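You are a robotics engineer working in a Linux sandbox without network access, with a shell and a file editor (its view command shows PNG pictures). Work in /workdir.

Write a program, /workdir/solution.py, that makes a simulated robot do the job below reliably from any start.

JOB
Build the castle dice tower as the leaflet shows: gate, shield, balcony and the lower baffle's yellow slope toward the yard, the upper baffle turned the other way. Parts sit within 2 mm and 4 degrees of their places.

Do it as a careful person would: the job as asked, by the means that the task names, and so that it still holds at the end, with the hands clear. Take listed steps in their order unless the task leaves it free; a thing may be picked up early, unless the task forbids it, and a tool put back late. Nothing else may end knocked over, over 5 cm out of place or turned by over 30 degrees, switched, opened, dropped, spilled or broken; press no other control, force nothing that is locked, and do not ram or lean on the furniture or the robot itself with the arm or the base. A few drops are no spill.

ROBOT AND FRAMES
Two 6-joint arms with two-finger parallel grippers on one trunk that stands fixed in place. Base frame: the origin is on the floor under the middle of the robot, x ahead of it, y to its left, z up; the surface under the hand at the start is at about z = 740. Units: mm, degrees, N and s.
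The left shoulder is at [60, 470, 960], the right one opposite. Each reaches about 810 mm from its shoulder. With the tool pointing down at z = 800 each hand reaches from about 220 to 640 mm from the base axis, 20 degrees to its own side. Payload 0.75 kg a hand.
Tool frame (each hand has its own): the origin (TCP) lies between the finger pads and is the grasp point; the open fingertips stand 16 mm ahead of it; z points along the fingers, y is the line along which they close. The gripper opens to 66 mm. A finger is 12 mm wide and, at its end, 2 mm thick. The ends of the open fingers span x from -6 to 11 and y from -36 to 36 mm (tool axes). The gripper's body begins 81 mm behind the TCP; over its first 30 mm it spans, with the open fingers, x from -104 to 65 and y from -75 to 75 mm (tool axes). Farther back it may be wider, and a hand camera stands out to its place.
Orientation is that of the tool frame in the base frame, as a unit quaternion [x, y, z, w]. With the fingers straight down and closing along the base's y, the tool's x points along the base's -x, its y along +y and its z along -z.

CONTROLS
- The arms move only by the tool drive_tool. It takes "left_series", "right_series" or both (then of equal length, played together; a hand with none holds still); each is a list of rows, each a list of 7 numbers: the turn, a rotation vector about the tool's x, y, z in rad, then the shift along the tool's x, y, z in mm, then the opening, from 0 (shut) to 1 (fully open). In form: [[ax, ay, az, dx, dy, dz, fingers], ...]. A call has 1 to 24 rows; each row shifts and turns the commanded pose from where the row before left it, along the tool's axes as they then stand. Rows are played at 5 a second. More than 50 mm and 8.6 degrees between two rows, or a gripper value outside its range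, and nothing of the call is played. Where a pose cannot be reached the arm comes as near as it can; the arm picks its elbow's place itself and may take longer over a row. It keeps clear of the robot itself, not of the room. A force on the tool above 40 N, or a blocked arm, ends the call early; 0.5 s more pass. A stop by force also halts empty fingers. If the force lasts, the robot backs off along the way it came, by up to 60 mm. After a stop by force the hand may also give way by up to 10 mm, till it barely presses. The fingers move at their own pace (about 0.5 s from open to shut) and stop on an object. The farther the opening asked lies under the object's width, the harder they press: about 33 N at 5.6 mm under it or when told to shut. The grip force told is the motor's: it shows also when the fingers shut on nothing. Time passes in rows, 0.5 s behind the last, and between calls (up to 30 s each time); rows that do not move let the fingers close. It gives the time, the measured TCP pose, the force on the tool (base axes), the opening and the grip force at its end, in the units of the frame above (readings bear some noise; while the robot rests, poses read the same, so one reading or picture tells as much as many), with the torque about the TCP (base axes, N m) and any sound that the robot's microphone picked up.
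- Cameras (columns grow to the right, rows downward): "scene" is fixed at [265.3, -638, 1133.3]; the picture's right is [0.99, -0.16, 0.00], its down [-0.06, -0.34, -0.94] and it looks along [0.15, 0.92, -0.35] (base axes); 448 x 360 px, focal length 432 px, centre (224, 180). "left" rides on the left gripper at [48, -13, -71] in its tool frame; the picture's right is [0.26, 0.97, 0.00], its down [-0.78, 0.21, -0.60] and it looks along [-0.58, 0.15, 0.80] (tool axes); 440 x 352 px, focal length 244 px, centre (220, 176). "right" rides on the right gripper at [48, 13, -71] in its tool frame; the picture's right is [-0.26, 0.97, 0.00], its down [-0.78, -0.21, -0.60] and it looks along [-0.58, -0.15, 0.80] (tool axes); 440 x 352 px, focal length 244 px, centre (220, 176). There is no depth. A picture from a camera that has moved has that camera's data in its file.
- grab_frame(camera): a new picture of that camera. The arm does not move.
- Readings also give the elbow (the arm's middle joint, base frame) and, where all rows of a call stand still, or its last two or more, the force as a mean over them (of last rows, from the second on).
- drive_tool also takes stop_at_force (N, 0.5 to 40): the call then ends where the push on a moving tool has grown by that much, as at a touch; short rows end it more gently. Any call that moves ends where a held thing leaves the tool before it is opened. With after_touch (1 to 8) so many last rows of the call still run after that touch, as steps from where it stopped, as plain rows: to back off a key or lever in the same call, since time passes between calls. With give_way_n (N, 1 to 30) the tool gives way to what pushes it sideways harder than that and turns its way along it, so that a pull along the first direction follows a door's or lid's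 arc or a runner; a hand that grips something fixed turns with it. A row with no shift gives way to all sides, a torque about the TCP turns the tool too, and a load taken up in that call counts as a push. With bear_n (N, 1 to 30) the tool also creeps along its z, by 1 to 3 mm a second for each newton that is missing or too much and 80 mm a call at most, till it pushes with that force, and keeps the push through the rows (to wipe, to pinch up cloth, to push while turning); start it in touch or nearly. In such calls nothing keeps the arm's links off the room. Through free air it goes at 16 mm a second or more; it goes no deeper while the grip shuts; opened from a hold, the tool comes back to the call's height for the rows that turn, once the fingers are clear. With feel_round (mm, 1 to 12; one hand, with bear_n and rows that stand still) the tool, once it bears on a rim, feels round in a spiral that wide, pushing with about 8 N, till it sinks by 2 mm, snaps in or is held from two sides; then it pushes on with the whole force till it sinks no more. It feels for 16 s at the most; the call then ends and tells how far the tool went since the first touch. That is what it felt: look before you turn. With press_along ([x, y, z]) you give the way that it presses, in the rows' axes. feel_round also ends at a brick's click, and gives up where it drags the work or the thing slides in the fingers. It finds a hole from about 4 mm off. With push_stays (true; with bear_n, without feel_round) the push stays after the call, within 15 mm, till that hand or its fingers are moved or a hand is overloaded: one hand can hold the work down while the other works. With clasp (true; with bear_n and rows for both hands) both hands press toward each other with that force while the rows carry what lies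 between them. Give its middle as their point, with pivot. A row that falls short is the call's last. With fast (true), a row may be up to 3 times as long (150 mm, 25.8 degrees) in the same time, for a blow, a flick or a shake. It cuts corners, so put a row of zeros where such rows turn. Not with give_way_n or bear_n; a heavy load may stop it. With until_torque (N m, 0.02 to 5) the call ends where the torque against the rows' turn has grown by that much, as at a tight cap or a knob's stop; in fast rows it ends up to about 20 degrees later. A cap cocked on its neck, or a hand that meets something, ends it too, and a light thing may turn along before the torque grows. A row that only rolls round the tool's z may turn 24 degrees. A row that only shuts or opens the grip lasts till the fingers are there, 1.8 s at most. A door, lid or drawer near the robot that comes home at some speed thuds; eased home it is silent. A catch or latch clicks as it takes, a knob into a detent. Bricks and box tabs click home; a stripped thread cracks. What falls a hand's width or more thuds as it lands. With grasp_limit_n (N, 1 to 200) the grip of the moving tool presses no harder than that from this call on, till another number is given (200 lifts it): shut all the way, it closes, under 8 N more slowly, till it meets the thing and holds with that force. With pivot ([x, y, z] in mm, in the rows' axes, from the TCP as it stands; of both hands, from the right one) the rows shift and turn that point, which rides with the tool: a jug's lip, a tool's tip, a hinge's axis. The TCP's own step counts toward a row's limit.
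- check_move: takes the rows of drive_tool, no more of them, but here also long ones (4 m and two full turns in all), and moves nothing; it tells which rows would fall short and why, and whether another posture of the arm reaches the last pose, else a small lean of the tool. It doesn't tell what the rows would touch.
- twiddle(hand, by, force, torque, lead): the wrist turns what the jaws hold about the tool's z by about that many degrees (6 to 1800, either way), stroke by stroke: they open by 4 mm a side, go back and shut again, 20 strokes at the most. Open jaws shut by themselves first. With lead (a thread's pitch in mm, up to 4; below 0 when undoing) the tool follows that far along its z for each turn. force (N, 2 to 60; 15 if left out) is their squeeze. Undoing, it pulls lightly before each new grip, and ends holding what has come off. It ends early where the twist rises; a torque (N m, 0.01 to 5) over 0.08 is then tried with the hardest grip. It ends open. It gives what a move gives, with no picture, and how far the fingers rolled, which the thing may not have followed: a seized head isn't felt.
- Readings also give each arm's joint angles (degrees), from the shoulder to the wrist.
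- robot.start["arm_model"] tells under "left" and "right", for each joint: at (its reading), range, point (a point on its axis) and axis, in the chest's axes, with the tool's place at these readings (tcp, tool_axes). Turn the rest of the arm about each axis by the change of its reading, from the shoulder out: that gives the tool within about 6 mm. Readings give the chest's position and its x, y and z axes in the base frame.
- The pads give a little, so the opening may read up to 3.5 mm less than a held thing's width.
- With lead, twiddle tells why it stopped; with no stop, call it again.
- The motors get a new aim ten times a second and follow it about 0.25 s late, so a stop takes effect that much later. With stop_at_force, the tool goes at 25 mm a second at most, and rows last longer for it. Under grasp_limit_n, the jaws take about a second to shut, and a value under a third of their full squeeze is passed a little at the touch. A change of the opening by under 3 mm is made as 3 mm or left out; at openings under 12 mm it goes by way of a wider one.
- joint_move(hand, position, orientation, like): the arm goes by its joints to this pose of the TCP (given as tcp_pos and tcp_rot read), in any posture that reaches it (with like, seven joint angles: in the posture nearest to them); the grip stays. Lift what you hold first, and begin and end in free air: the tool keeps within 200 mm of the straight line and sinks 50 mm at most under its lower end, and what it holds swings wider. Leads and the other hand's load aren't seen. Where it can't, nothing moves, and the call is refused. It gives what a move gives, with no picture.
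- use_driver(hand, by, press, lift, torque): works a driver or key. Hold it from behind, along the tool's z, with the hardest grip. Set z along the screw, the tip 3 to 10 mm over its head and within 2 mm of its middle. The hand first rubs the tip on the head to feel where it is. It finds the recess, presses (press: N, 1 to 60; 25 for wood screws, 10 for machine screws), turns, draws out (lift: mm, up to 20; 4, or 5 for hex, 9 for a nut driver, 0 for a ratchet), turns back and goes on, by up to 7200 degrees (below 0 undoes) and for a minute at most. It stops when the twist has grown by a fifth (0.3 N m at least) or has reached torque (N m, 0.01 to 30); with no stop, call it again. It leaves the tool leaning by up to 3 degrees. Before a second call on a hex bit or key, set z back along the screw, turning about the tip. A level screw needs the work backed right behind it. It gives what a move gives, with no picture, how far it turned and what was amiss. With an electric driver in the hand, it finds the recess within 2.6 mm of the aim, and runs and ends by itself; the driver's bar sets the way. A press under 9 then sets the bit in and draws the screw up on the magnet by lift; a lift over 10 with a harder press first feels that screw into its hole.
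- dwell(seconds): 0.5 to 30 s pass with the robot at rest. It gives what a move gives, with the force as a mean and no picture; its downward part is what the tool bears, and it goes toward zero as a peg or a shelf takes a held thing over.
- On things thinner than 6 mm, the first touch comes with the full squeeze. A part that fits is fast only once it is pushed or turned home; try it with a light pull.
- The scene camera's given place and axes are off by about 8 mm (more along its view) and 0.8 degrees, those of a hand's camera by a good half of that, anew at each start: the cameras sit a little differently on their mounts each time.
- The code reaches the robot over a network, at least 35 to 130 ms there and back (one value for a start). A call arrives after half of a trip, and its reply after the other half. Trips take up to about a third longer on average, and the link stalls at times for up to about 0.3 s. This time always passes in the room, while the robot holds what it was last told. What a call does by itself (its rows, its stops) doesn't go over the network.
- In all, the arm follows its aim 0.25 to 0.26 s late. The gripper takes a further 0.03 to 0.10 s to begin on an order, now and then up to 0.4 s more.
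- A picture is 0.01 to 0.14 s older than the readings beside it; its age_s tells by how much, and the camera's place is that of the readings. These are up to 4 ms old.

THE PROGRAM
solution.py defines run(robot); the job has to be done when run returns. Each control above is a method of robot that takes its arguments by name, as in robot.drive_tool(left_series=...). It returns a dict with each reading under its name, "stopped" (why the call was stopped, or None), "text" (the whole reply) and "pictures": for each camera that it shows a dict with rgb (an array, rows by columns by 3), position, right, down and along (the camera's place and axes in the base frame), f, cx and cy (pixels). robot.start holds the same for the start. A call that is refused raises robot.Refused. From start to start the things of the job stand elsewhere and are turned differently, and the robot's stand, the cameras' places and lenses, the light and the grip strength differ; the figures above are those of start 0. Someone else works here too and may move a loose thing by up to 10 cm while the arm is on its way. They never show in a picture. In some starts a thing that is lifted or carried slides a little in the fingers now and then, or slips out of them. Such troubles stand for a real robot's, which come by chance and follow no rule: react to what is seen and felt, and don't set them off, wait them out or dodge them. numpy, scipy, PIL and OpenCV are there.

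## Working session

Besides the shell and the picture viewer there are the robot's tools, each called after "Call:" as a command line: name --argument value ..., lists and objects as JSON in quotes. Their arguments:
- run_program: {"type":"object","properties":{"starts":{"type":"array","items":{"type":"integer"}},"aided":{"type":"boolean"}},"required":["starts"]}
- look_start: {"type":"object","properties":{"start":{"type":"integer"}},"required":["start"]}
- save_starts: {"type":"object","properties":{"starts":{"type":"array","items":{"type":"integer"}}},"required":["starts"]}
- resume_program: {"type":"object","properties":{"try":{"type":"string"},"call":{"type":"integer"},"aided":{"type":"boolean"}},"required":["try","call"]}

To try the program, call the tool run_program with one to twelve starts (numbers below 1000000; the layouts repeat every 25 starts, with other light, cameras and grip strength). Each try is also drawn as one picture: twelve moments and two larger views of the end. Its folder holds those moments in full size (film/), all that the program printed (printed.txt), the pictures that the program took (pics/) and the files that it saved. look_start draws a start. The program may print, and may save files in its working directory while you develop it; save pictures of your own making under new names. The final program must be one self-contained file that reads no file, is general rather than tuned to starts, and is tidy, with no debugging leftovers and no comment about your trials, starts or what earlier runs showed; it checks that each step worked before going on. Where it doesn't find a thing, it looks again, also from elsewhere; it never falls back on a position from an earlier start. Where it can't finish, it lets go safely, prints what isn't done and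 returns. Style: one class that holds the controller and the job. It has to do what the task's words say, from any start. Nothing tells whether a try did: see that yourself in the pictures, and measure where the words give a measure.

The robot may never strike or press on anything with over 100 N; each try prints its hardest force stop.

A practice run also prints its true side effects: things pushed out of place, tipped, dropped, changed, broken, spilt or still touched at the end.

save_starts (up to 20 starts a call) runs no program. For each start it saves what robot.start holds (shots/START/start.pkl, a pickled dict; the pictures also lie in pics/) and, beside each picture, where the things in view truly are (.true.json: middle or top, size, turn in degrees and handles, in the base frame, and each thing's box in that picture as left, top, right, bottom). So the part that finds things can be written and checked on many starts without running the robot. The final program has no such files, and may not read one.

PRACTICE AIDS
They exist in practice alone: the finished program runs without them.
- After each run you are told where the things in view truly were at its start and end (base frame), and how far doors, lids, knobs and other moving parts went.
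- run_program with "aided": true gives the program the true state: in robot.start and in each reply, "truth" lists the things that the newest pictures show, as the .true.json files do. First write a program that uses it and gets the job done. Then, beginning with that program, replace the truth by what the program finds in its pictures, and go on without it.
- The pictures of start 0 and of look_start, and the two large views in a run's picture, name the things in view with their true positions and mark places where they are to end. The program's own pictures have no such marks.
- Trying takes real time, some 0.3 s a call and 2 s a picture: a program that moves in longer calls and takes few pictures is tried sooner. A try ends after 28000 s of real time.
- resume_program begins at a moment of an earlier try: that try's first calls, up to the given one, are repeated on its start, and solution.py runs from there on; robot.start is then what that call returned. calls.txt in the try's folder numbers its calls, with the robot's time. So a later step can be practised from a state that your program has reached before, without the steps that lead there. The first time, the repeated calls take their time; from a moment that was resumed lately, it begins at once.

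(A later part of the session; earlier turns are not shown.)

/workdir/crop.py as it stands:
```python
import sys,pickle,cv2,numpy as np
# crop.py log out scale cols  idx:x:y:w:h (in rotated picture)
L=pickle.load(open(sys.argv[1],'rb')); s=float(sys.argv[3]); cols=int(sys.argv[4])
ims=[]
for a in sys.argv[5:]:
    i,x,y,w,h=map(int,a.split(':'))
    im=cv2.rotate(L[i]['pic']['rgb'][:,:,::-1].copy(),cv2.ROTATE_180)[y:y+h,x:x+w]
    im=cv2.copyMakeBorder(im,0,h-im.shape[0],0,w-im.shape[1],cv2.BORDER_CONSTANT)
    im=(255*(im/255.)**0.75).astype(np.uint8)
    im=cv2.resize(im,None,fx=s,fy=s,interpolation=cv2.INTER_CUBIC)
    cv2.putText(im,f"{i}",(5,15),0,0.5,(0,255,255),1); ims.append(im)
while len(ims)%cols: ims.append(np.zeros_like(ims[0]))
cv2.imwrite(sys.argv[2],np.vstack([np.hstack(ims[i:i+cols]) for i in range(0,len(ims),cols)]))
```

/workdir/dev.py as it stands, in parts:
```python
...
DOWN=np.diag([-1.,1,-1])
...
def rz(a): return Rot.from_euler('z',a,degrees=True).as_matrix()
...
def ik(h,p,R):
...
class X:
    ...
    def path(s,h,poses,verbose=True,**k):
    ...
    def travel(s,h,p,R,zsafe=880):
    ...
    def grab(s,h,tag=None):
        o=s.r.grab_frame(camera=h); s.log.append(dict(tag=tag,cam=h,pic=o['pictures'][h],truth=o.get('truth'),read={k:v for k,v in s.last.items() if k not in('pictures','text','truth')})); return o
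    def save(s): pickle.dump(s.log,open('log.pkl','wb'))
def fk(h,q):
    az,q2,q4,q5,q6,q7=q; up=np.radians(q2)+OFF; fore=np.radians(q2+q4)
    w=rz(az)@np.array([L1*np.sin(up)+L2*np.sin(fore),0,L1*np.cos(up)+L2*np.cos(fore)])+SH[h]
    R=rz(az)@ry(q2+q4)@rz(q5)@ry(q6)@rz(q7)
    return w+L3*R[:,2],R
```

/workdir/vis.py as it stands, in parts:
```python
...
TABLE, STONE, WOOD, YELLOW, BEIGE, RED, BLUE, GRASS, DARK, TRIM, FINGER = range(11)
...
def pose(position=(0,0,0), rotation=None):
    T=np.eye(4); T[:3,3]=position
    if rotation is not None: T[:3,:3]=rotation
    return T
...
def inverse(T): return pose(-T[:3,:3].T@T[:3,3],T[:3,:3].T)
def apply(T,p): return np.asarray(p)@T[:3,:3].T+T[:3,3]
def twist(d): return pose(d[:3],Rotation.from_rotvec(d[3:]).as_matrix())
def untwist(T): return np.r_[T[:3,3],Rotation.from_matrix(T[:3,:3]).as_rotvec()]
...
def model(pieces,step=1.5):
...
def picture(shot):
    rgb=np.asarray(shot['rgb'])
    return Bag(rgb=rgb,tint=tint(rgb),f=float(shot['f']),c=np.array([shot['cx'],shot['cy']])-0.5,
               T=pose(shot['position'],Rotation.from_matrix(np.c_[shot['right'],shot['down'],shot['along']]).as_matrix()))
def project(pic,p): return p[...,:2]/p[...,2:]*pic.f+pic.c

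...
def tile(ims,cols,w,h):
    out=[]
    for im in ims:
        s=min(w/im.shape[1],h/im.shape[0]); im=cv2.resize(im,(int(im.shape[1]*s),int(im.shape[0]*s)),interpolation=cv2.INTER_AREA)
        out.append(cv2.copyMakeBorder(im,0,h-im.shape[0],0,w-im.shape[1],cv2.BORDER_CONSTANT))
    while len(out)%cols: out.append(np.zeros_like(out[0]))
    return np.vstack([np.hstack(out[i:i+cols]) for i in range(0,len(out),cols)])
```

View /workdir/tmp/a.png

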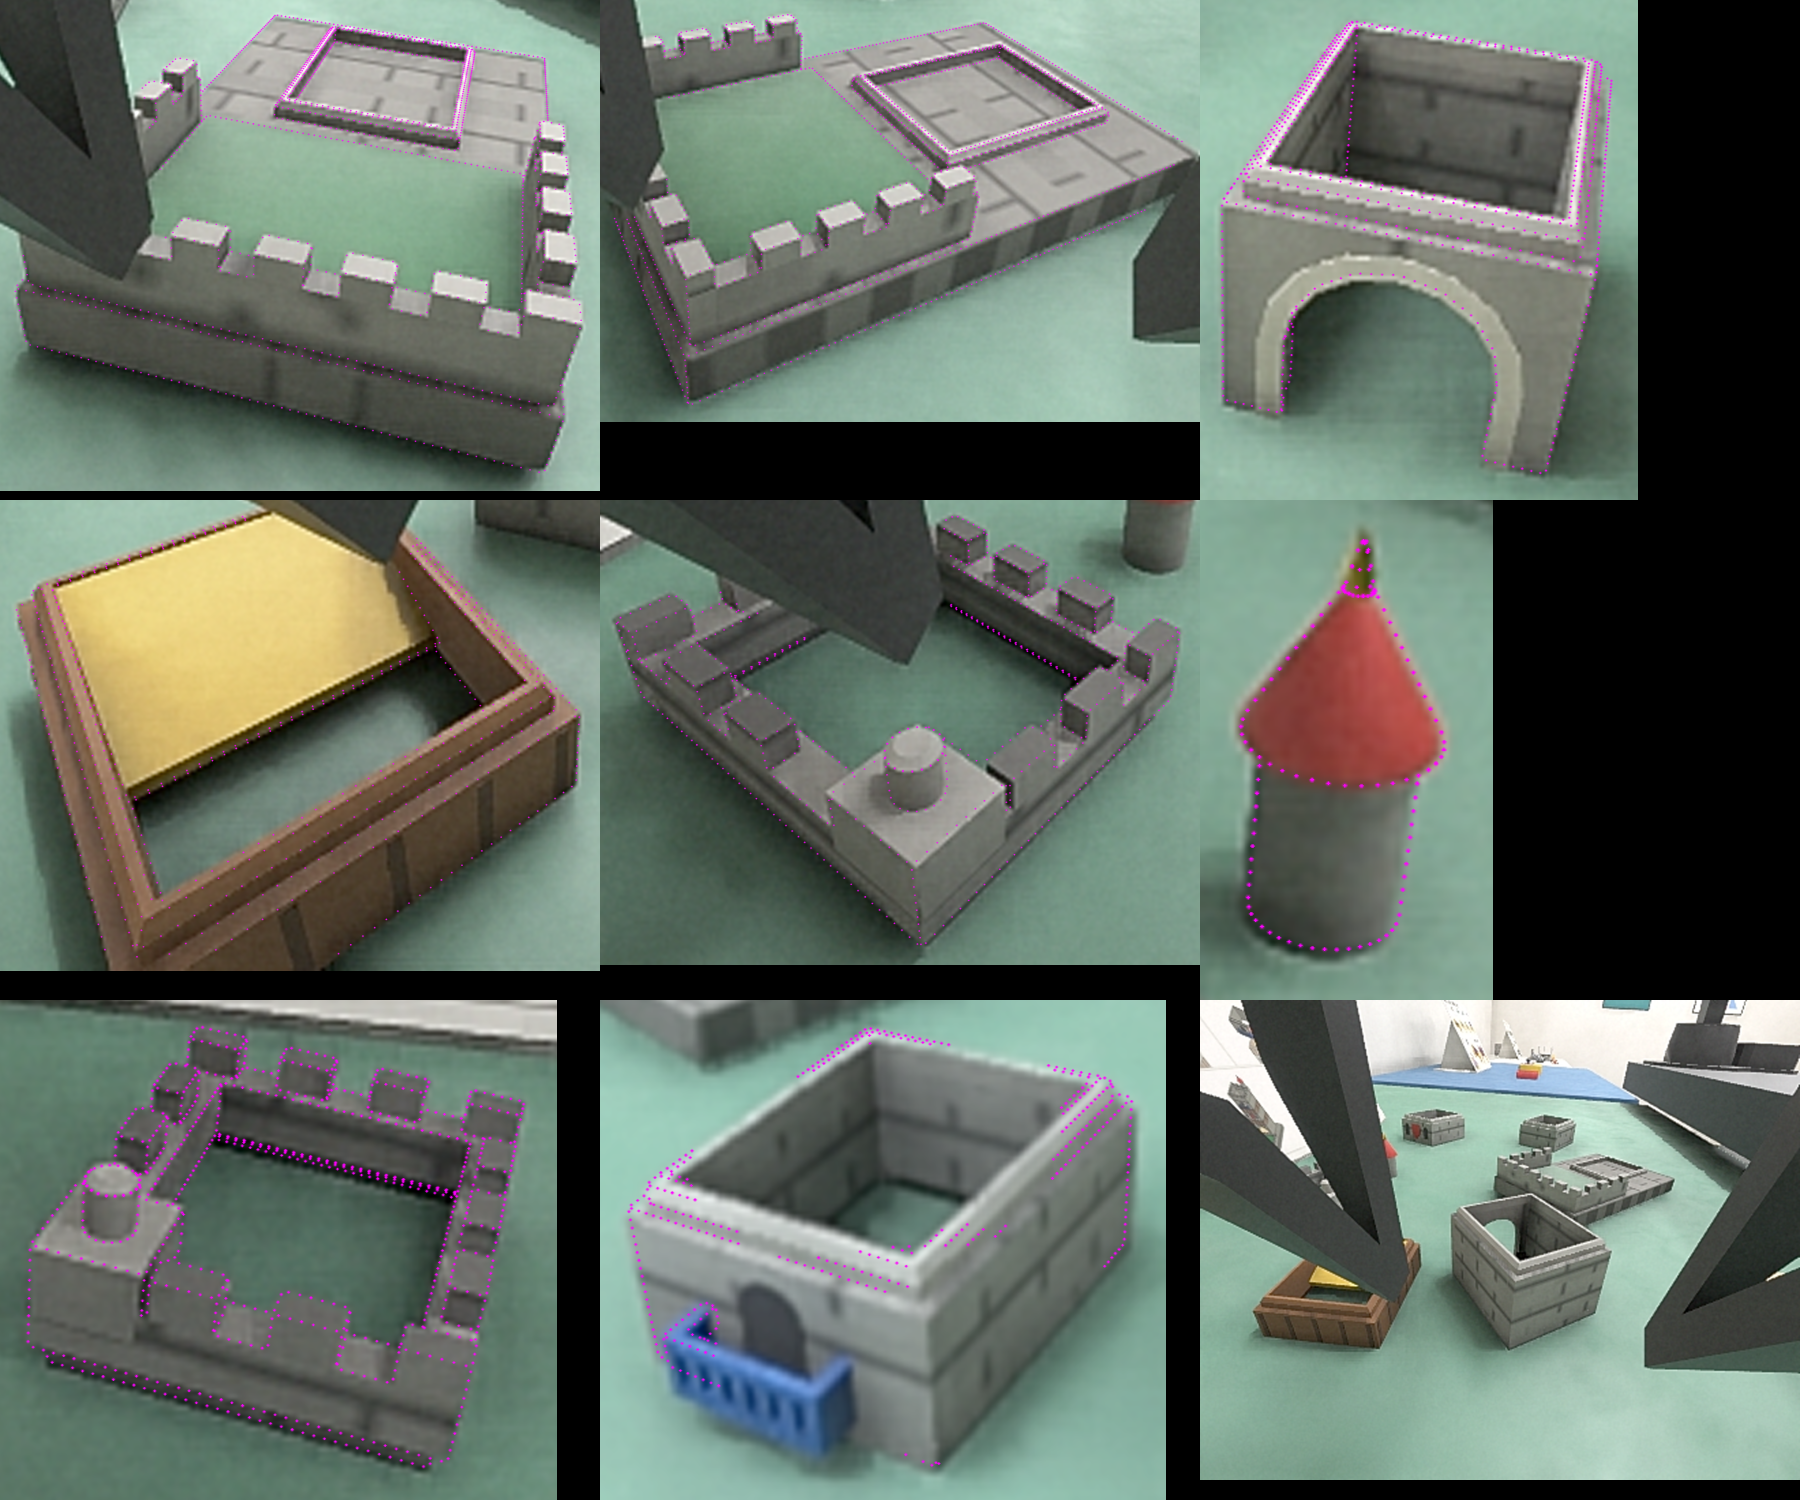

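```bash
cd /workdir; export OMP_NUM_THREADS=1 OPENBLAS_NUM_THREADS=1; cat > t4.py <<'E'
import pickle,sys
from shapes import *
L=pickle.load(open('runs/005_start0/log.pkl','rb'))
ims=[]
for i in range(12):
    pic=picture(L[i]['pic'])
    big=cv2.resize(pic.rgb.astype(np.float32)[...,1],None,fx=4,fy=4,interpolation=cv2.INTER_CUBIC)
    m=(big<115).astype(np.uint8)
    cs,_=cv2.findContours(m,cv2.RETR_LIST,cv2.CHAIN_APPROX_NONE)
    print(i,L[i]['tag'],L[i]['read'][L[i]['cam']+'_finger_gap'])
    if i in(0,1,2,6,7,8):
      for c in cs:
        if cv2.contourArea(c)>3000: print('   ',((cv2.approxPolyDP(c,4,True)[:,0]+0.5)/4-0.5).round(1).tolist())
E
python3 t4.py; python3 crop.py runs/005_start0/log.pkl tmp/a.png 5 3 12:160:170:120:120 14:130:140:120:120 15:140:140:120:120 16:170:160:120:120 13:160:150:120:120 0:80:120:120:120
```

```text
0 ('fingers', 1) 66.0
    [[296.6, 129.9], [285.6, 152.4], [324.9, 351.4], [409.6, 351.4], [396.4, 312.1], [390.4, 298.6], [334.4, 198.4], [335.4, 197.9], [417.6, 277.6], [439.4, 284.6], [439.4, 198.6], [302.9, 131.6]]
    [[113.1, 82.4], [107.1, 80.9], [-0.4, 77.6], [-0.4, 155.4], [23.6, 145.9], [-0.4, 162.6], [-0.4, 289.4], [113.4, 111.4]]
1 ('fingers', 0.8) 53.0
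    [[281.1, 125.6], [270.6, 147.4], [302.1, 350.9], [387.1, 351.4], [369.4, 296.4], [319.4, 200.4], [386.9, 272.4], [438.9, 290.4], [439.4, 204.9], [403.1, 187.9]]
    [[133.6, 87.9], [129.6, 86.6], [-0.4, 85.9], [-0.4, 183.4], [29.6, 168.6], [-0.4, 191.9], [-0.4, 351.4], [131.1, 117.9], [133.1, 107.9]]
2 ('fingers', 0.6) 40.0
    [[439.4, 337.6], [411.9, 351.4], [439.4, 351.4]]
    [[263.9, 121.4], [254.9, 146.1], [278.4, 351.4], [364.4, 351.4], [348.4, 295.1], [305.6, 207.9], [307.6, 208.6], [356.1, 268.4], [439.1, 298.6], [439.4, 207.9], [436.6, 208.6], [434.6, 211.4], [278.9, 127.9]]
    [[153.1, 92.6], [133.1, 91.6], [-0.4, 95.6], [-0.4, 213.4], [11.4, 213.1], [-0.4, 222.6], [-0.4, 351.4], [37.1, 351.4], [151.1, 118.9]]
3 ('fingers', 0.4) 26.0
4 ('fingers', 0.2) 12.9
5 ('fingers', 0) 0.0
6 ('fingers', 1) 66.0
    [[105.1, 201.1], [61.1, 284.1], [49.9, 317.9], [47.4, 321.1], [26.9, 265.6], [46.6, 259.6]]
    [[137.6, 141.9], [134.1, 142.1], [7.6, 211.6], [5.4, 210.9], [-0.4, 194.9], [-0.4, 351.4], [109.6, 351.4], [146.9, 161.1]]
    [[290.4, 102.1], [291.9, 124.1], [395.1, 324.4], [404.9, 336.9], [412.6, 343.6], [416.9, 345.1], [424.1, 344.9], [427.9, 351.4], [439.4, 351.4], [439.4, 231.1], [400.4, 195.9], [401.4, 194.4], [439.4, 192.1], [439.4, 113.1], [308.4, 102.1]]
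7 ('fingers', 0.8) 53.0
    [[117.6, 203.1], [117.9, 205.1], [82.1, 273.4], [75.9, 288.4], [64.9, 327.9], [62.6, 329.6], [45.6, 318.9], [40.9, 313.9], [40.6, 309.4], [25.6, 268.6], [27.9, 266.9], [69.6, 255.4]]
    [[378.6, 201.1], [399.6, 200.9], [405.9, 204.4], [411.9, 212.4], [413.9, 218.4], [414.1, 223.1], [411.1, 232.6], [409.6, 233.6], [398.6, 221.4], [378.1, 202.6]]
    [[151.1, 138.4], [141.9, 142.1], [8.4, 218.6], [6.4, 218.4], [-0.4, 200.1], [-0.4, 351.4], [128.4, 351.4], [160.1, 157.1]]
    [[274.4, 106.4], [277.1, 129.4], [371.1, 333.1], [380.4, 344.9], [384.4, 347.9], [390.9, 348.1], [392.6, 351.4], [439.4, 351.4], [439.4, 123.1], [431.1, 124.1], [400.4, 119.4], [285.1, 106.4]]
8 ('fingers', 0.6) 40.0
    [[129.4, 207.6], [129.9, 209.6], [98.1, 274.4], [92.1, 291.1], [84.9, 320.4], [82.9, 321.6], [35.6, 286.9], [33.4, 280.4], [35.1, 273.4], [40.4, 267.1], [93.9, 250.9]]
    [[165.1, 134.9], [156.9, 138.1], [25.6, 216.1], [6.9, 218.6], [-0.4, 200.1], [-0.4, 258.9], [2.1, 254.4], [1.1, 274.4], [-0.4, 274.1], [-0.4, 351.4], [147.9, 351.4], [173.1, 152.4]]
    [[258.4, 110.4], [263.1, 136.4], [334.9, 315.9], [345.4, 338.9], [351.1, 347.9], [354.6, 351.4], [439.4, 351.4], [439.4, 120.1], [396.1, 131.9], [367.6, 126.1], [264.9, 110.1]]
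9 ('fingers', 0.4) 26.0
10 ('fingers', 0.2) 12.9
11 ('fingers', 0) 0.0
```

View /workdir/tmp/a.png

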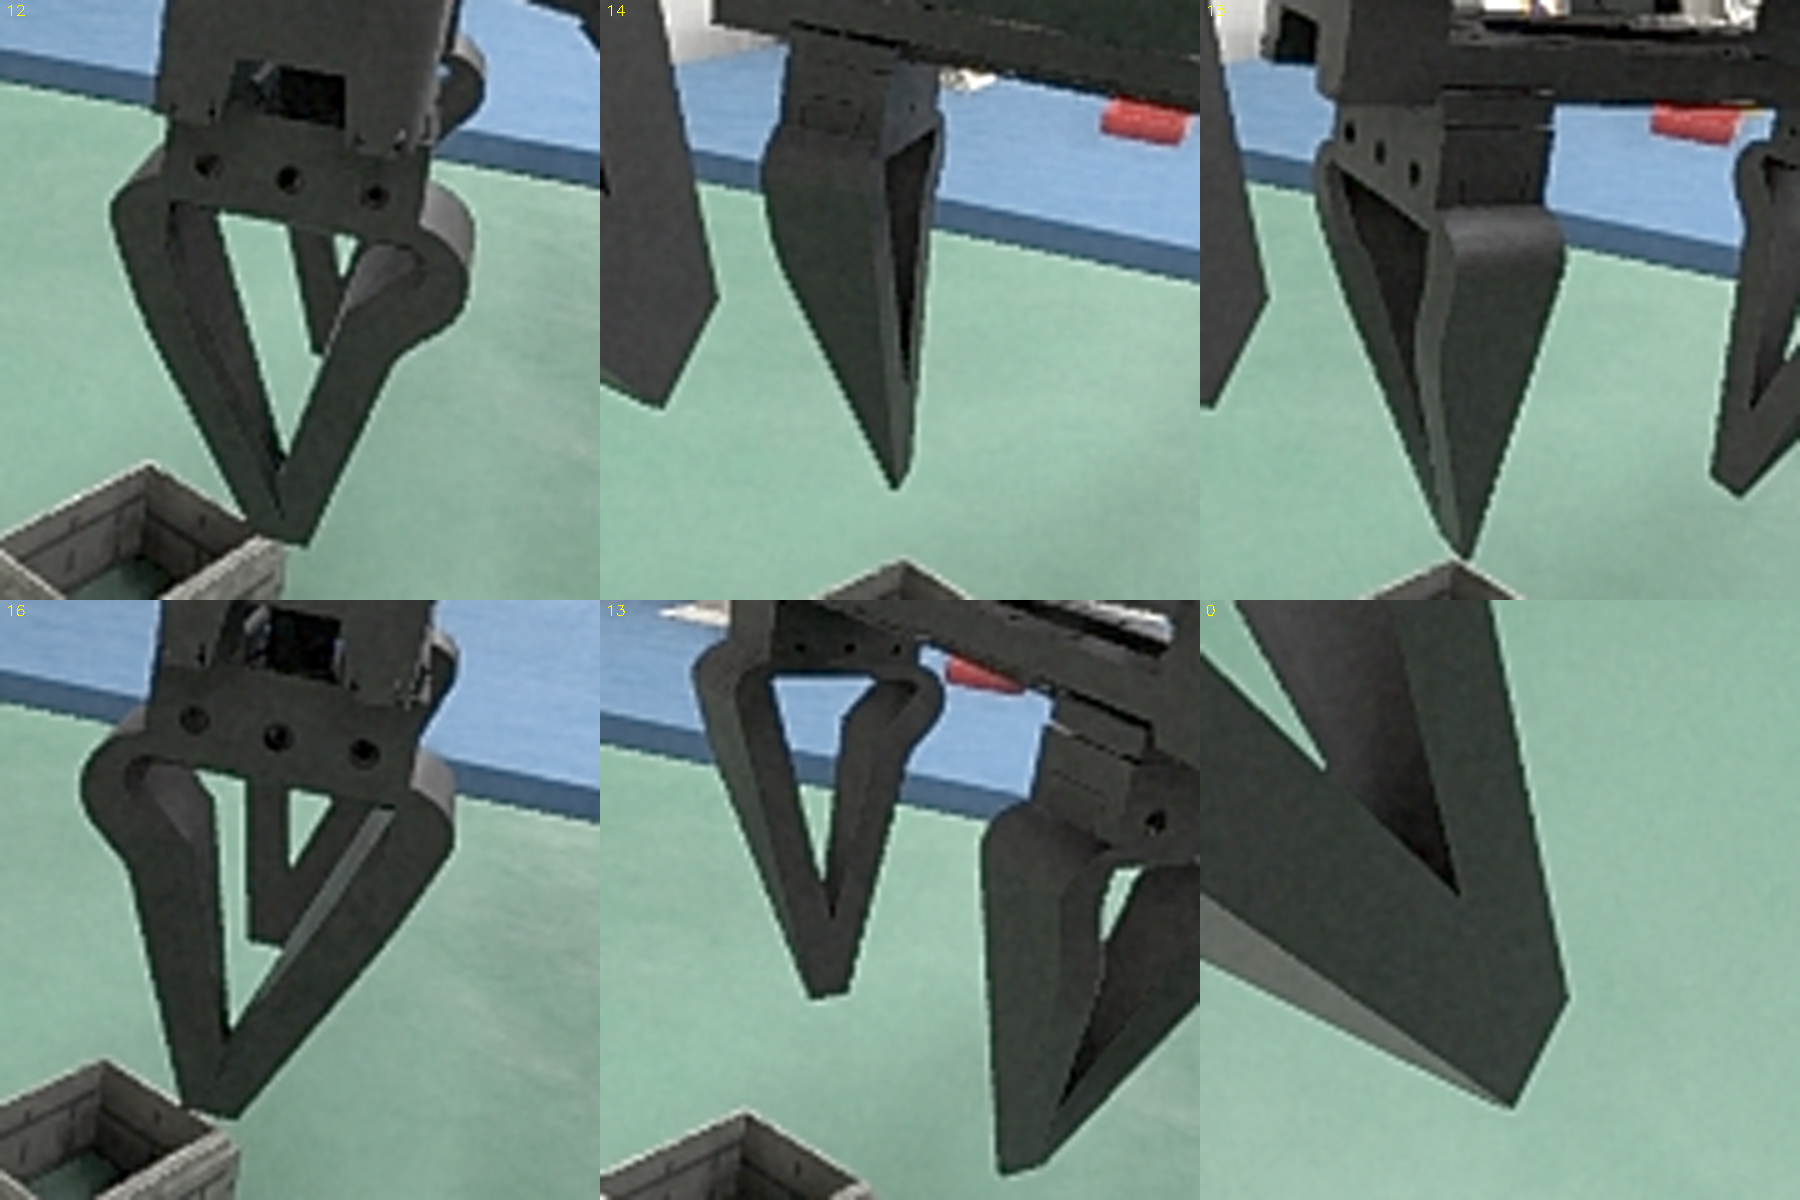

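```bash
cd /workdir; export OMP_NUM_THREADS=1 OPENBLAS_NUM_THREADS=1; cat > fing.py <<'E'
from vis import *
def mount(h):
    s=1 if h=='left' else -1
    R=Rotation.from_matrix(np.c_[[0.256*s,0.9667,0],[-0.7757,0.2054*s,-0.5968],[-0.5769,0.1528*s,0.8024]]).as_matrix()
    return pose((48,-13*s,-71),R)
F0=dict(x0=-2,x1=7,zt=16,y0=0.0,yt=0.3,bx0=-24,bx1=24,bi=2.5,bo=22,bo2=22,kx0=15,kx1=30,kz0=-56,kz1=-38)
def finger(F,s):
    p=Bag(**F)
    pts=[(x,y,p.zt) for x in(p.x0,p.x1) for y in(p.y0,p.y0+p.yt)]+[(p.bx0,p.bi,-45),(p.bx1,p.bi,-45),(p.bx0,p.bo2,-45),(p.bx1,p.bo,-45)]
    return [(np.array(pts)*[1,s,1],FINGER)]
E
cat > t5.py <<'E'
import pickle
from fing import *
from scipy.optimize import least_squares
obs={'left':{66:[(296.6,129.9),(285.6,152),(113.1,82),(113.4,111.4)],53:[(281.1,125.6),(270.6,147.4),(133.6,87.3),(132,116.5)],40:[(263.9,121.4),(254.9,144.5),(153.1,92.3),(151.1,118.9)]},
'right':{66:[(290.4,102.1),(291.9,124.1),(136.6,141.5),(146.9,161.1)],53:[(274.4,106.4),(277.1,128),(150.6,138),(160.1,157.1)],40:[(258.4,110.4),(262.5,132.5),(164.6,134.6),(173.1,153)]}}
pic=Bag(f=244.2,c=np.array([219.5,175.5]))
def res(x):
    r=[]
    for k,h in enumerate(obs):
        T=mount(h)@twist(x[6*k:6*k+6])
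        for g,o in obs[h].items():
            P=[(x[12]/2,g/2+x[14],16+x[13]),(-x[12]/2,g/2+x[14],16-x[13]),(x[12]/2,-g/2-x[14],16+x[13]),(-x[12]/2,-g/2-x[14],16-x[13])]
            r+=list((project(pic,apply(inverse(T),P))-o).ravel())
        r+=list(x[6*k+3:6*k+6]/0.007*0.5)
    return r
s=least_squares(res,np.r_[np.zeros(12),9,0,0]); print(np.round(s.fun,1)); x=s.x
for k,h in enumerate(obs): print(h,(mount(h)@twist(x[6*k:6*k+6]))[:3,3].round(1),x[6*k:6*k+3].round(1),np.degrees(x[6*k+3:6*k+6]).round(2))
print(x[12:])
pickle.dump({h:mount(h)@twist(x[6*k:6*k+6]) for k,h in enumerate(obs)},open('tmp/eye0.pkl','wb'))
E
python3 t5.py
```

```text
[ 0.4 -0.4 -0.  -0.2  0.3  0.6  0.1 -0.6 -0.2 -0.2 -0.3  0.8 -0.1  0.4
  0.1 -1.3  0.5 -0.2 -0.1 -0.  -0.1  0.4 -0.7  0.7  0.   0.3  0.   0.2
 -0.2  0.8  0.6  0.1  0.1  0.1 -0.9 -0.3 -0.2  0.1  0.5 -0.1  0.   0.
 -0.1 -0.4 -0.1 -0.5 -0.3 -0.1 -0.2  0.4  0.7  0.1  0.3  0.7]
left [ 36.9  -5.5 -67.6] [ 4.4  8.2 10.3] [0.03 0.21 0.02]
right [ 45.6  14.2 -78.6] [ 1.8  6.2 -4.9] [0.06 0.22 0.57]
[10.19656737 -0.15161337  0.19868135]
```

```bash
cd /workdir; export OMP_NUM_THREADS=1 OPENBLAS_NUM_THREADS=1; cat > t6.py <<'E'
import pickle
from fing import *
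from scipy.optimize import least_squares
L=pickle.load(open('runs/005_start0/log.pkl','rb')); E=pickle.load(open('tmp/eye0.pkl','rb'))
# silhouette lines, as two picture points each: (picture, finger side, which edge)
lines=[(0,1,'far',(285.6,152.4),(324.9,351.4)),(0,1,'near',(302.9,131.6),(439.4,198.6)),(0,-1,'far',(-0.4,289.4),(113.4,111.4)),(0,-1,'near',(107.1,80.9),(-0.4,77.6)),
(1,1,'far',(270.6,147.4),(302.1,350.9)),(1,1,'near',(281.1,125.6),(403.1,187.9)),(1,-1,'far',(-0.4,351.4),(131.1,117.9)),(1,-1,'near',(129.6,86.6),(-0.4,85.9)),
(2,1,'far',(254.9,146.1),(278.4,351.4)),(2,-1,'far',(37.1,351.4),(151.1,118.9)),(2,-1,'near',(133.1,91.6),(-0.4,95.6)),
(6,1,'far',(291.9,124.1),(395.1,324.4)),(6,1,'near',(439.4,113.1),(308.4,102.1)),(6,-1,'far',(109.6,351.4),(146.9,161.1)),(6,-1,'near',(134.1,142.1),(7.6,211.6)),
(7,1,'far',(277.1,129.4),(371.1,333.1)),(7,1,'near',(400.4,119.4),(285.1,106.4)),(7,-1,'far',(128.4,351.4),(160.1,157.1)),(7,-1,'near',(141.9,142.1),(8.4,218.6)),
(8,1,'far',(263.1,136.4),(334.9,315.9)),(8,-1,'far',(147.9,351.4),(173.1,152.4)),(8,-1,'near',(156.9,138.1),(25.6,216.1)),(8,1,'near',(367.6,126.1),(264.9,110.1))]
pic=Bag(f=244.2,c=np.array([219.5,175.5]))
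for which,x0 in(('far',[-5,0,-24,2]),('near',[5,1,20,20])):
    def res(x):
        r=[]
        for i,s,w,a,b in lines:
            if w!=which: continue
            h=L[i]['cam']; g=L[i]['read'][h+'_finger_gap']/2
            p=project(pic,apply(inverse(E[h]),[(x[0],s*(g+x[1]),16),(x[2],s*(g+x[3]),-24)])); d=p[1]-p[0]; n=np.array([-d[1],d[0]])/np.linalg.norm(d)
            r+=[(np.array(a)-p[0])@n,(np.array(b)-p[0])@n]
        return r
    s=least_squares(res,x0); print(which,s.x.round(2),s.fun.round(1))
# knuckle: points on its outline, both fingers shut further
ims=[]
for i in (3,4,9,10):
    h=L[i]['cam']; pc=picture(L[i]['pic']); g=L[i]['read'][h+'_finger_gap']/2
    im=cv2.resize((255*(pc.rgb[:,:,::-1]/255.)**0.6).astype(np.uint8),None,fx=2,fy=2)
    for s in(1,-1):
        for y,col in((4,(0,0,255)),(22,(255,0,0))):
            for x in(16,20,24,28):
                for z in(-56,-52,-48,-44,-40,-36,-32):
                    u=project(pc,apply(inverse(E[h]),(x,s*(g+y),z)))*2
                    if abs(u).max()<2000:
                        cv2.circle(im,(int(u[0]),int(u[1])),2,col,-1)
                        if x==20: cv2.putText(im,str(z),(int(u[0]),int(u[1])),0,0.4,col)
    ims.append(im)
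cv2.imwrite('tmp/a.png',tile(ims,2,880,704))
E
python3 t6.py
```

```text
far [ -4.61  -0.11 -18.14   3.43] [ 0.1  0.2 -1.6 -0.1 -0.4 -0.5 -1.3 -0.1 -0.1 -1.3 -0.5  0.   0.1  0.6
 -0.2 -0.2  0.  -0.9  0.7 -0.  -0.  -0.5  1.7  0.6]
near [ 5.09  1.43 13.26 17.82] [-0.  -0.5  0.5  0.3  0.9  0.5  0.  -0.1  0.4 -0.2  0.8 -0.   0.1  0.3
 -0.1  0.2 -0.1 -0.2 -0.1  0.1 -0.6  0. ]
```

View /workdir/tmp/a.png

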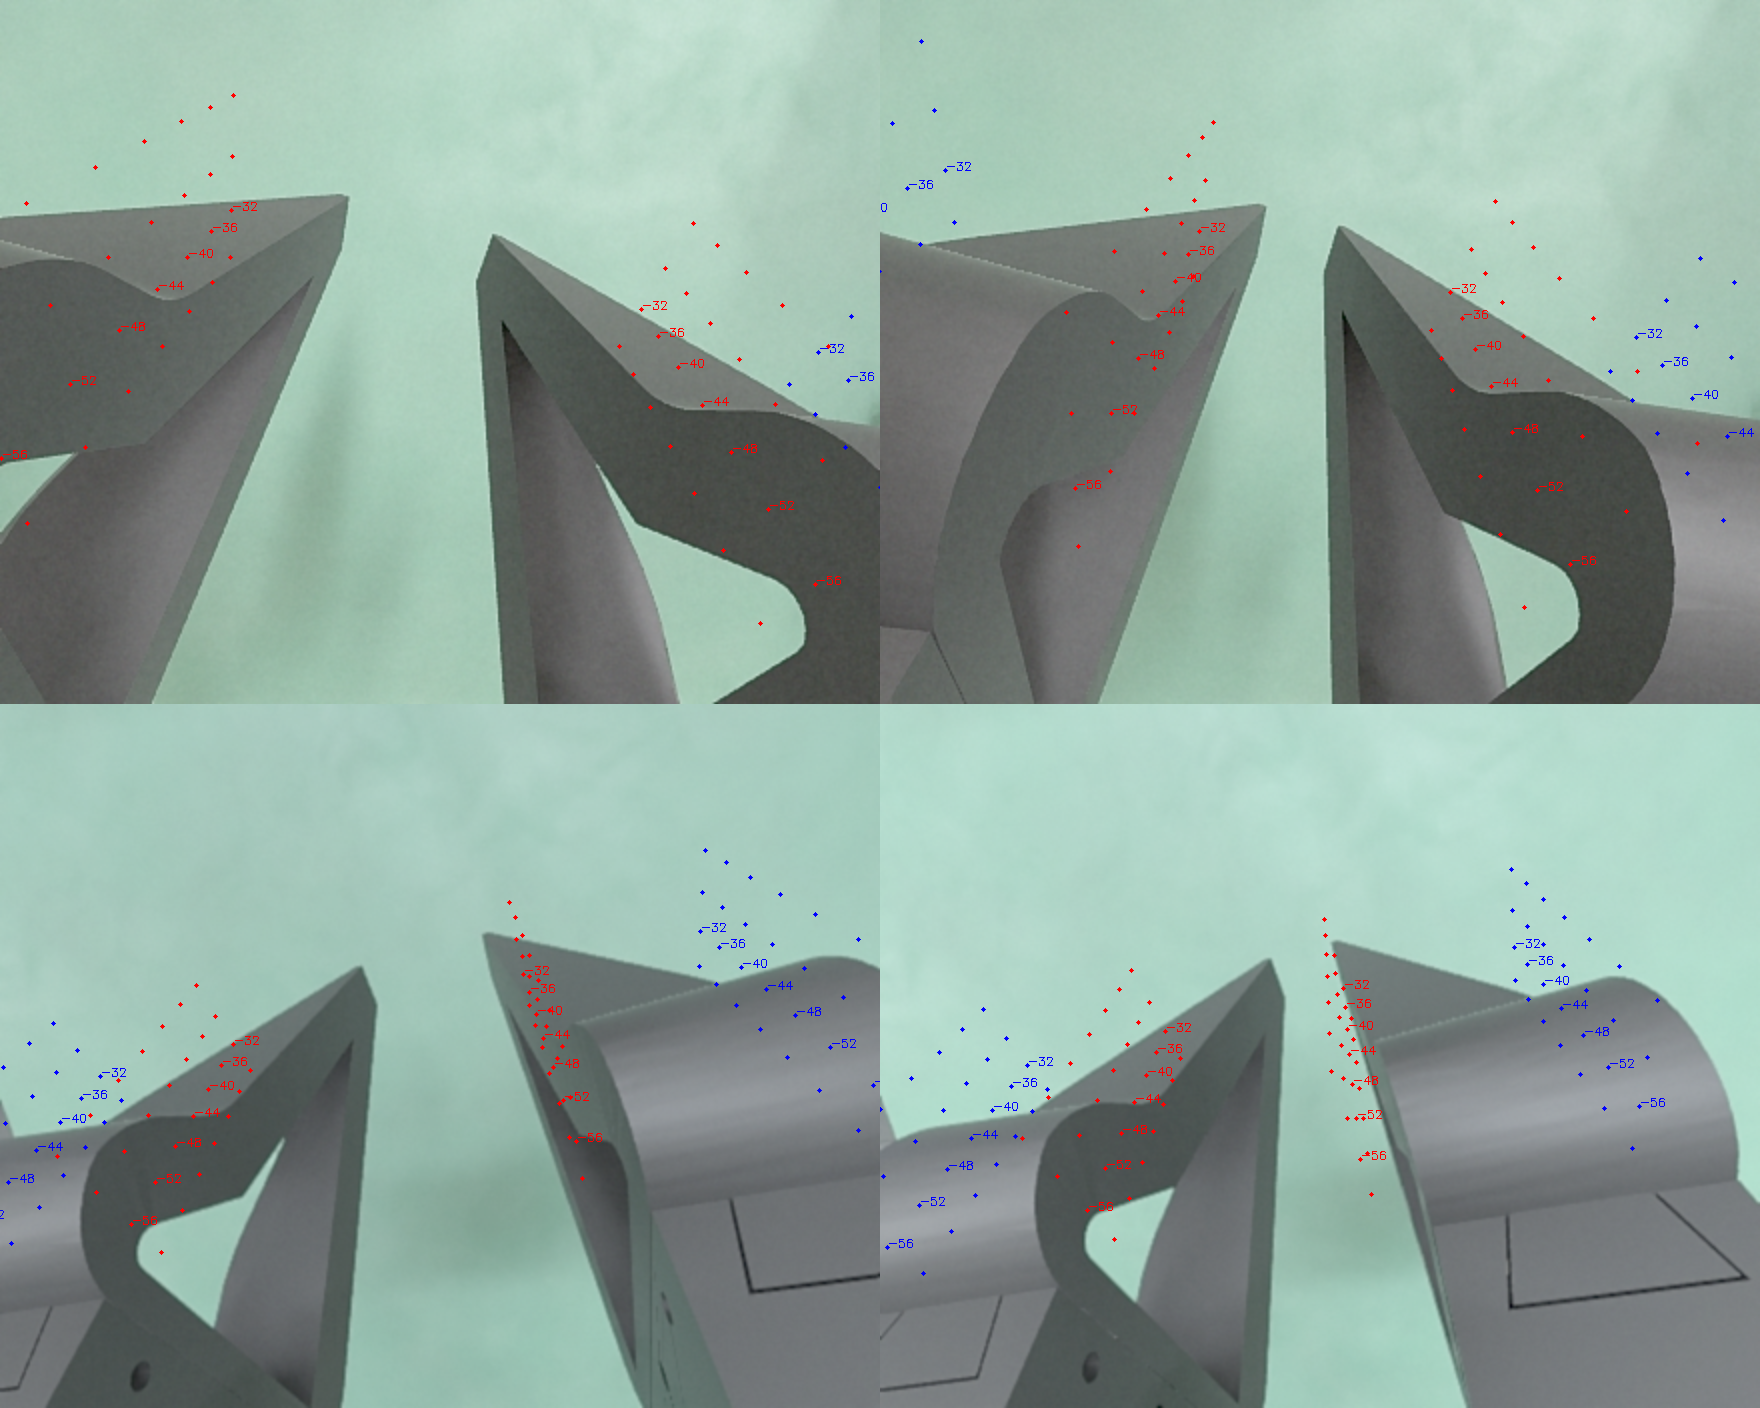

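```bash
cd /workdir; export OMP_NUM_THREADS=1 OPENBLAS_NUM_THREADS=1; cat > fing.py <<'E'
from vis import *
def mount(h):
    s=1 if h=='left' else -1
    R=Rotation.from_matrix(np.c_[[0.256*s,0.9667,0],[-0.7757,0.2054*s,-0.5968],[-0.5769,0.1528*s,0.8024]]).as_matrix()
    return pose((48,-13*s,-71),R)
DX=0
def finger(s):
    blade=[(x,y,16) for x in(-4.9,5.1) for y in(0.1,1.4)]+[(x,y,-40) for x in(-23.6,16.6) for y in(4.9,24.4)]
    knuckle=[(x,y,z) for x,z in((16.6,-40),(24,-48),(26,-55),(24,-61),(18,-66),(18,-81),(-25,-81),(-28,-55),(-23.6,-40)) for y in(4.5,28)]
    return model([((np.array(p)+[DX,0,0])*[1,s,1],FINGER) for p in(blade,knuckle)])
FING={s:finger(s) for s in(1,-1)}
def fingers(eye,gap): return [(FING[s],inverse(eye)@pose((0,s*gap/2,0))) for s in(1,-1)]
def calibrate(pic,grey,h,gap):
    from scipy.optimize import minimize
    t=np.linspace(0,1,25)[:,None]
    lines=[((-4.9,.1,16),(-17,3.2,-20)),((-4.9,.1,16),(5.1,.1,16)),((5.1,1.4,16),(11.5,14.2,-15))]
    pts=[];ins=[]
    for s in(1,-1):
        for a,b in lines:
            tt=t[::4] if a[2]==b[2] else t
            pts.append(((1-tt)*a+tt*b+[DX,gap/2,0])*[1,s,1]); ins.append(np.repeat([np.subtract(b,a)*[1,s,1]],len(tt),0))
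    pts=np.vstack(pts); dirs=np.vstack(ins); core=np.c_[np.full(len(pts),DX),np.sign(pts[:,1])*(gap/2+6),np.full(len(pts),-10)]
    g=np.log(grey.astype(np.float32)+10)
    def cost(x,img,w):
        T=inverse(mount(h)@twist(np.r_[x[:3],x[3:]/1000])); uv=project(pic,apply(T,pts)); d=project(pic,apply(T,pts+0.01*dirs))-uv
        n=np.c_[-d[:,1],d[:,0]]/np.linalg.norm(d,axis=1,keepdims=True); n*=np.sign(((uv-project(pic,apply(T,core)))*n).sum(1))[:,None]
        from scipy.ndimage import map_coordinates
        v=[map_coordinates(img,(uv+o*w*n).T[::-1],order=1,mode='nearest') for o in(1,-1)]
        return -np.tanh(v[0]-v[1]).mean()+0.0005*((x[:3]/6)**2).sum()+0.002*((x[3:]/7)**2).sum()
    x=np.zeros(6)
    for w in(16,6,2.5,1):
        img=cv2.GaussianBlur(g,(0,0),w*0.7)
        if w>2: r=minimize(lambda y:cost(np.r_[y,0,0,0],img,w),x[:3],method='Powell'); x[:3]=r.x
        else: r=minimize(cost,x,args=(img,w),method='BFGS'); x=r.x
    return mount(h)@twist(np.r_[x[:3],x[3:]/1000]),-r.fun
E
cat > t7.py <<'E'
import pickle,time
from fing import *
out={'left':[],'right':[]}; ims=[]
for s in range(12):
    d=pickle.load(open(f'shots/{s}/start.pkl','rb'))
    for h in out:
        pic=picture(d['pictures'][h]); t0=time.time(); E,q=calibrate(pic,pic.rgb[...,1],h,66)
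        e=untwist(inverse(mount(h))@E); out[h].append(E[:3,3]); print(s,h,E[:3,3].round(1),e[:3].round(1),np.degrees(e[3:]).round(2),round(q,2),round(time.time()-t0,2))
for h in out: print(h,np.mean(out[h],0),np.std(out[h],0))
E
python3 t7.py
```

```text
0 left [ 37.   -5.3 -67.6] [ 4.7  8.1 10.3] [0. 0. 0.] 0.6 0.28
0 right [ 45.7  14.6 -78.4] [ 2.1  5.9 -4.8] [0. 0. 0.] 0.55 0.21
1 left [ 43.4 -11.9 -66.2] [-0.1  1.   6.7] [0. 0. 0.] 0.56 0.21
1 right [ 44.3  12.8 -73. ] [0.8 4.1 0.5] [0. 0. 0.] 0.55 0.2
2 left [ 40.1  -8.1 -66.5] [2.7 4.4 8.9] [0. 0. 0.] 0.55 0.21
2 right [ 49.5  12.9 -67.8] [-0.5 -3.1  1.7] [0. 0. 0.] 0.58 0.15
3 left [ 48.8 -18.9 -69.6] [-5.5 -2.6 -0.2] [0. 0. 0.] 0.54 0.2
3 right [ 48.8  11.  -71.5] [-2.2  0.1 -0.6] [0. 0. 0.] 0.66 0.18
4 left [ 46.2 -11.8 -69.1] [0.7 0.6 2.8] [0. 0. 0.] 0.55 0.15
4 right [ 42.9  12.4 -68.2] [0.7 2.5 5.3] [0. 0. 0.] 0.64 0.18
5 left [ 41.3  -9.  -68.7] [2.2 4.6 6.4] [0. 0. 0.] 0.52 0.2
5 right [ 42.2   6.1 -66.9] [-5.2  3.4  7.7] [0. 0. 0.] 0.63 0.2
6 left [ 39.8 -11.6 -66.4] [-0.8  3.9  8.6] [0. 0. 0.] 0.51 0.2
6 right [ 51.9  10.1 -79.9] [-3.8  2.9 -8.9] [0. 0. 0.] 0.55 0.21
7 left [ 49.2 -18.5 -73.3] [-5.  -0.7 -3.4] [0. 0. 0.] 0.59 0.19
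7 right [ 40.5   9.4 -67.4] [-1.5  4.4  7.8] [0. 0. 0.] 0.5 0.18
8 left [ 37.  -10.1 -63.9] [-0.1  4.9 12.5] [0. 0. 0.] 0.66 0.19
8 right [ 46.4   9.3 -79.6] [-3.2  7.1 -5.4] [0. 0. 0.] 0.57 0.18
9 left [ 45.8 -12.4 -71.8] [0.  2.3 0.7] [0. 0. 0.] 0.45 0.16
9 right [ 39.8  13.7 -65.4] [2.7 2.9 9.1] [0. 0. 0.] 0.49 0.22
10 left [ 38.5 -11.  -62.1] [-0.5  2.4 12.9] [0. 0. 0.] 0.52 0.18
10 right [ 44.9  12.  -68.9] [-0.2  1.4  3.6] [0. 0. 0.] 0.58 0.24
11 left [ 44.4 -11.4 -71.9] [0.6 3.7 1.6] [0. 0. 0.] 0.52 0.2
11 right [ 40.7  10.7 -68.8] [-0.3  4.8  6.3] [0. 0. 0.] 0.51 0.19
left [ 42.61639733 -11.66589052 -68.09368595] [4.10462558 3.68916938 3.1786134 ]
right [ 44.79751285  11.24415947 -71.31336179] [3.68209393 2.21850078 4.9824709 ]
```

```bash
cd /workdir; export OMP_NUM_THREADS=1 OPENBLAS_NUM_THREADS=1; sed -i 's/^DX=0/DX=3/' fing.py; cat > t8.py <<'E'
import pickle
from fing import *
import dev
from scipy.optimize import least_squares
L=pickle.load(open('runs/004_start0/log.pkl','rb')); P,W,C=pickle.load(open('tmp/ba.pkl','rb'))
h='left'; idx=[i for i,l in enumerate(L) if l['cam']==h and i not in(23,32)]
def Q(l): return dev.ik(h,np.array(l['read'][h+'_tcp_pos']),Rotation.from_quat(l['read'][h+'_tcp_rot']).as_matrix())
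q=np.array([Q(L[i]) for i in idx])
def FK(q): p,R=dev.fk(h,q); return pose(p,R)
def grav(q):
    # torque of a unit mass in the hand, per joint (m)
    f=lambda q:apply(FK(q),[-10,0,-120])[2]
    return -np.array([(f(q+0.01*e)-f(q))/np.radians(0.01) for e in np.eye(6)])/1000
G=np.array([grav(a) for a in q])
E0=pose([3,0,0])@pickle.load(open('tmp/eye0.pkl','rb'))[h]
for mode in(0,1,2):
    def res(x,raw=False):
        r=[]
        for a,g,i in zip(q,G,idx):
            T=FK(a+x[:6]+(mode>0)*x[12:18]*g+(mode>1)*x[18:24]*np.tanh(g/0.01))@E0@twist(np.r_[x[6:9],np.radians(x[9:12])])
            Ct=C[i]@inverse(E0); Tt=T@inverse(E0)
            r.append(np.r_[Ct[:3,3]-Tt[:3,3],3*np.degrees(Rotation.from_matrix(Ct[:3,:3]@Tt[:3,:3].T).as_rotvec())])
        return np.array(r) if raw else np.r_[np.ravel(r),x[:6]/3,x[6:9]/2,x[9:12]/0.4,x[12:18]/10,x[18:]/1]
    s=least_squares(res,np.zeros(24)); r=res(s.x,True)
    print(mode,s.x.round(2),r.std(0).round(2)/[1,1,1,3,3,3])
# per view joint errors
for a,g,i in zip(q,G,idx):
    T=C[i]@inverse(E0@twist(np.r_[s.x[6:9],np.radians(s.x[9:12])])); print(i,a.round(0),(dev.ik(h,T[:3,3],T[:3,:3])-a).round(2),(g*1000).round(0))
E
python3 t8.py
```

```text
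0 [ 0.11 -0.76  1.25 -1.41 -2.11  0.96 -0.71 -1.69  0.95 -0.34  0.15  0.16
  0.    0.    0.    0.    0.    0.    0.    0.    0.    0.    0.    0.  ] [1.18       1.35       0.61       0.28       0.20666667 0.25333333]
1 [ 0.11 -0.97  0.47 -1.39 -2.15  0.92 -0.81 -2.1   1.55 -0.35  0.14  0.15
  0.    0.11  3.73  5.76 -1.86  0.04  0.    0.    0.    0.    0.    0.  ] [0.87       1.24       0.68       0.33333333 0.26       0.22666667]
2 [ 0.11 -0.87  0.41 -1.39 -2.15  0.92 -0.81 -2.09  1.55 -0.35  0.14  0.15
  0.    0.1   3.75  5.97 -1.09  0.04 -0.   -0.1   0.05 -0.01 -0.02  0.04] [0.87       1.24       0.68       0.33333333 0.25666667 0.22666667]
0 [-24.  48.  65.  -6.  88. 165.] [ 0.22 -1.3   2.31 -1.41 -2.98  0.98] [ -0. 502. 239.  10. -38.  -0.]
1 [-13.  37.  90. -18.  70. 140.] [ 0.47 -1.19  2.   -1.63 -2.81  1.76] [ -0. 441. 211.  24. -32.  -0.]
2 [ -8.  18. 121. -32.  45. 114.] [ 0.01 -1.05  1.08 -0.53 -2.14  0.28] [ -0. 348. 197.  26. -15.   0.]
3 [ -48.   38.   82.   18.   75. -138.] [-0.38 -0.7   1.11 -1.23 -1.86  0.35] [ -0. 467. 234. -26. -28.  -0.]
4 [ -37.   51.   60.    7.   90. -165.] [ 0.08 -1.46  2.46 -1.58 -3.    0.43] [ -0. 514. 244. -11. -37.  -0.]
5 [-42.  23. 116.  37.  44.  73.] [-0.3  -0.64  0.86 -1.02 -1.48  0.4 ] [ -0. 374. 202. -16.  -8.  -0.]
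6 [-36.  33.  93.   7.  77.  14.] [-0.02 -0.68  0.99 -1.37 -1.8   0.8 ] [ -0. 435. 221.  -6. -22.   0.]
7 [-23.  32.  99. -24.  66. -47.] [ 0.48 -0.85  1.4  -1.85 -2.09  1.77] [ -0. 424. 215.  16. -18.   0.]
8 [ -26.   18.  124.  -34.   19. -123.] [-0.01 -0.86  1.02 -0.78 -1.77  0.36] [ -0. 355. 207.   7.  13.  -0.]
9 [ -2.  24. 110. -31.  49. 107.] [ 0.46 -0.79  1.14 -1.44 -2.02  1.63] [ -0. 396. 221.  29. -11.   0.]
10 [-16.  13. 133. -32.  18.  56.] [ 0.37 -0.93  1.06 -1.48 -1.63  1.46] [ -0. 329. 203.  10.  21.  -0.]
11 [-41.  14. 126.  36.  27. -75.] [-0.1  -0.89  1.24 -0.59 -2.08  0.18] [ -0. 351. 220. -18.  11.  -0.]
12 [ -47.   34.   93.   27.   57. -109.] [-0.17 -0.87  1.34 -1.25 -2.    0.37] [ -0. 456. 240. -32. -12.  -0.]
13 [ -40.   60.   43.   16.   93. -133.] [ 0.14 -1.8   3.27 -1.61 -3.02  0.3 ] [ -0. 556. 267. -29. -27.   0.]
14 [-28.  27. 109.  29.  26. 125.] [ 0.13 -0.86  1.32 -1.01 -2.05  0.49] [  0. 418. 228.  -8.  13.  -0.]
15 [-32.  38.  84.  22.  73.  47.] [ 0.08 -0.76  1.27 -1.49 -2.01  0.46] [  0. 474. 243. -18. -15.   0.]
16 [-22.  47.  68. -10.  88. -21.] [ 0.37 -1.43  2.63 -1.51 -3.24  1.34] [ -0. 510. 249.   9. -23.  -0.]
17 [-16.  35.  96. -33.  48. -86.] [ 0.37 -0.89  1.61 -1.68 -2.16  1.8 ] [ -0. 453. 233.  18.  -4.   0.]
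18 [-37.  55.  47. -13.  93. 142.] [ 0.18 -1.42  2.56 -1.58 -2.99  1.61] [ -0. 545. 264.  23. -29.   0.]
19 [-31.  36.  92. -24.  62. 118.] [ 0.22 -0.9   1.39 -1.53 -2.3   1.29] [ -0. 448. 224.  30. -21.  -0.]
20 [-37.  16. 125. -36.  30.  83.] [ 0.03 -0.86  1.36 -2.57 -2.3   1.86] [ -0. 355. 214.  20.   5.   0.]
21 [-53.  46.  67.  -3.  90.  -7.] [ 0.07 -0.84  1.32 -1.8  -2.24  1.01] [ -0. 512. 253.   3. -22.   0.]
22 [-44.  39.  88. -29.  59. -73.] [ 0.07 -0.82  1.38 -1.94 -2.26  1.53] [ -0. 470. 236.  19. -10.   0.]
24 [-21.  29. 101. -24.  35.  58.] [ 0.19 -1.03  1.81 -1.75 -2.89  1.6 ] [ -0. 458. 261.  19.  21.   0.]
25 [-38.  29. 101.  17.  30. -36.] [ 0.1  -0.88  1.42 -1.2  -2.13  0.72] [ -0. 465. 266. -12.  32.  -0.]
26 [-48.  47.  68.  24.  62. -87.] [-0.21 -0.8   1.42 -0.81 -1.79 -0.05] [ -0. 542. 281. -34.   2.   0.]
27 [-32.  44.  76.  12.  37. 156.] [-0.12 -1.13  1.92  0.14 -2.37 -0.4 ] [ -0. 535. 283.  -6.  22.  -0.]
28 [-37.  64.  32.  23.  92.  68.] [-0.04 -2.75  5.28 -1.15 -3.84 -0.56] [ -0. 586. 290. -23.  -9.   0.]
29 [-25.  41.  82. -25.  51.  76.] [ 0.18 -1.5   2.6  -1.75 -3.46  1.38] [ -0. 510. 267.  29.   7.  -0.]
30 [-38.  30. 100.  -1.  28.   4.] [ 0.08 -1.13  1.74 -1.3  -2.56  0.9 ] [ -0. 473. 273.   1.  40.   0.]
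31 [-52.  39.  79.  25.  50. -70.] [-0.25 -0.96  1.34 -0.84 -1.83 -0.18] [ -0. 523. 286. -29.  15.  -0.]
33 [ -31.   55.   53.  -24.   59. -114.] [ 0.15 -1.96  3.56 -1.73 -3.56  1.73] [ -0. 579. 299.  19.  10.  -0.]
```

```bash
cd /workdir; cat > solution.py <<'E'
import sys; sys.path.insert(0,'/workdir')
from dev import *
def run(robot):
    x=X(robot); h='left'
    x.travel('right',np.array([300,-450,1000.]),DOWN)
    cmd=list(x.pose(h)); rec=[]
    def go(q,n=1,hold=0):
        q0=ik(h,*cmd); rows=[]
        for i in range(1,n+1):
            p,R=fk(h,q0+(q-q0)*i/n)
            rows.append([float(v) for v in [*Rot.from_matrix(cmd[1].T@R).as_rotvec(),*(cmd[1].T@(p-cmd[0])),1]]); cmd[:]=p,R
        x.last=robot.drive_tool(left_series=rows+[[0,0,0,0,0,0,1]]*hold)
        rec.append((q.copy(),ik(h,*x.pose(h)),x.last['left_wrist_force'],x.last['left_torque'],x.last['left_joint angles']))
    q=ik(h,np.array([352,112,815.]),rz(-20)@DOWN)
    go(q,20); x.grab(h)
    for sgn,n in((1,8),(-1,16),(1,16),(-1,8)):
        for i in range(n):
            q=q+sgn*0.25*np.array([1,-1,1,1,1,1]); go(q)
            if i%2: x.grab(h,len(rec)-1)
    for k in range(3):
        x.last=robot.dwell(seconds=3); rec.append((q.copy(),ik(h,*x.pose(h)),x.last['left_wrist_force'],x.last['left_torque'],x.last['left_joint angles']))
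    rng=np.random.default_rng(0); q0=q.copy()
    for k in range(20):
        q=q0+rng.uniform(-1,1,6)*[4,2,3,5,5,10]; go(q,2); x.grab(h,len(rec)-1)
    x.save(); pickle.dump(rec,open('rec.pkl','wb'))
E
```

```text
(no output)
```

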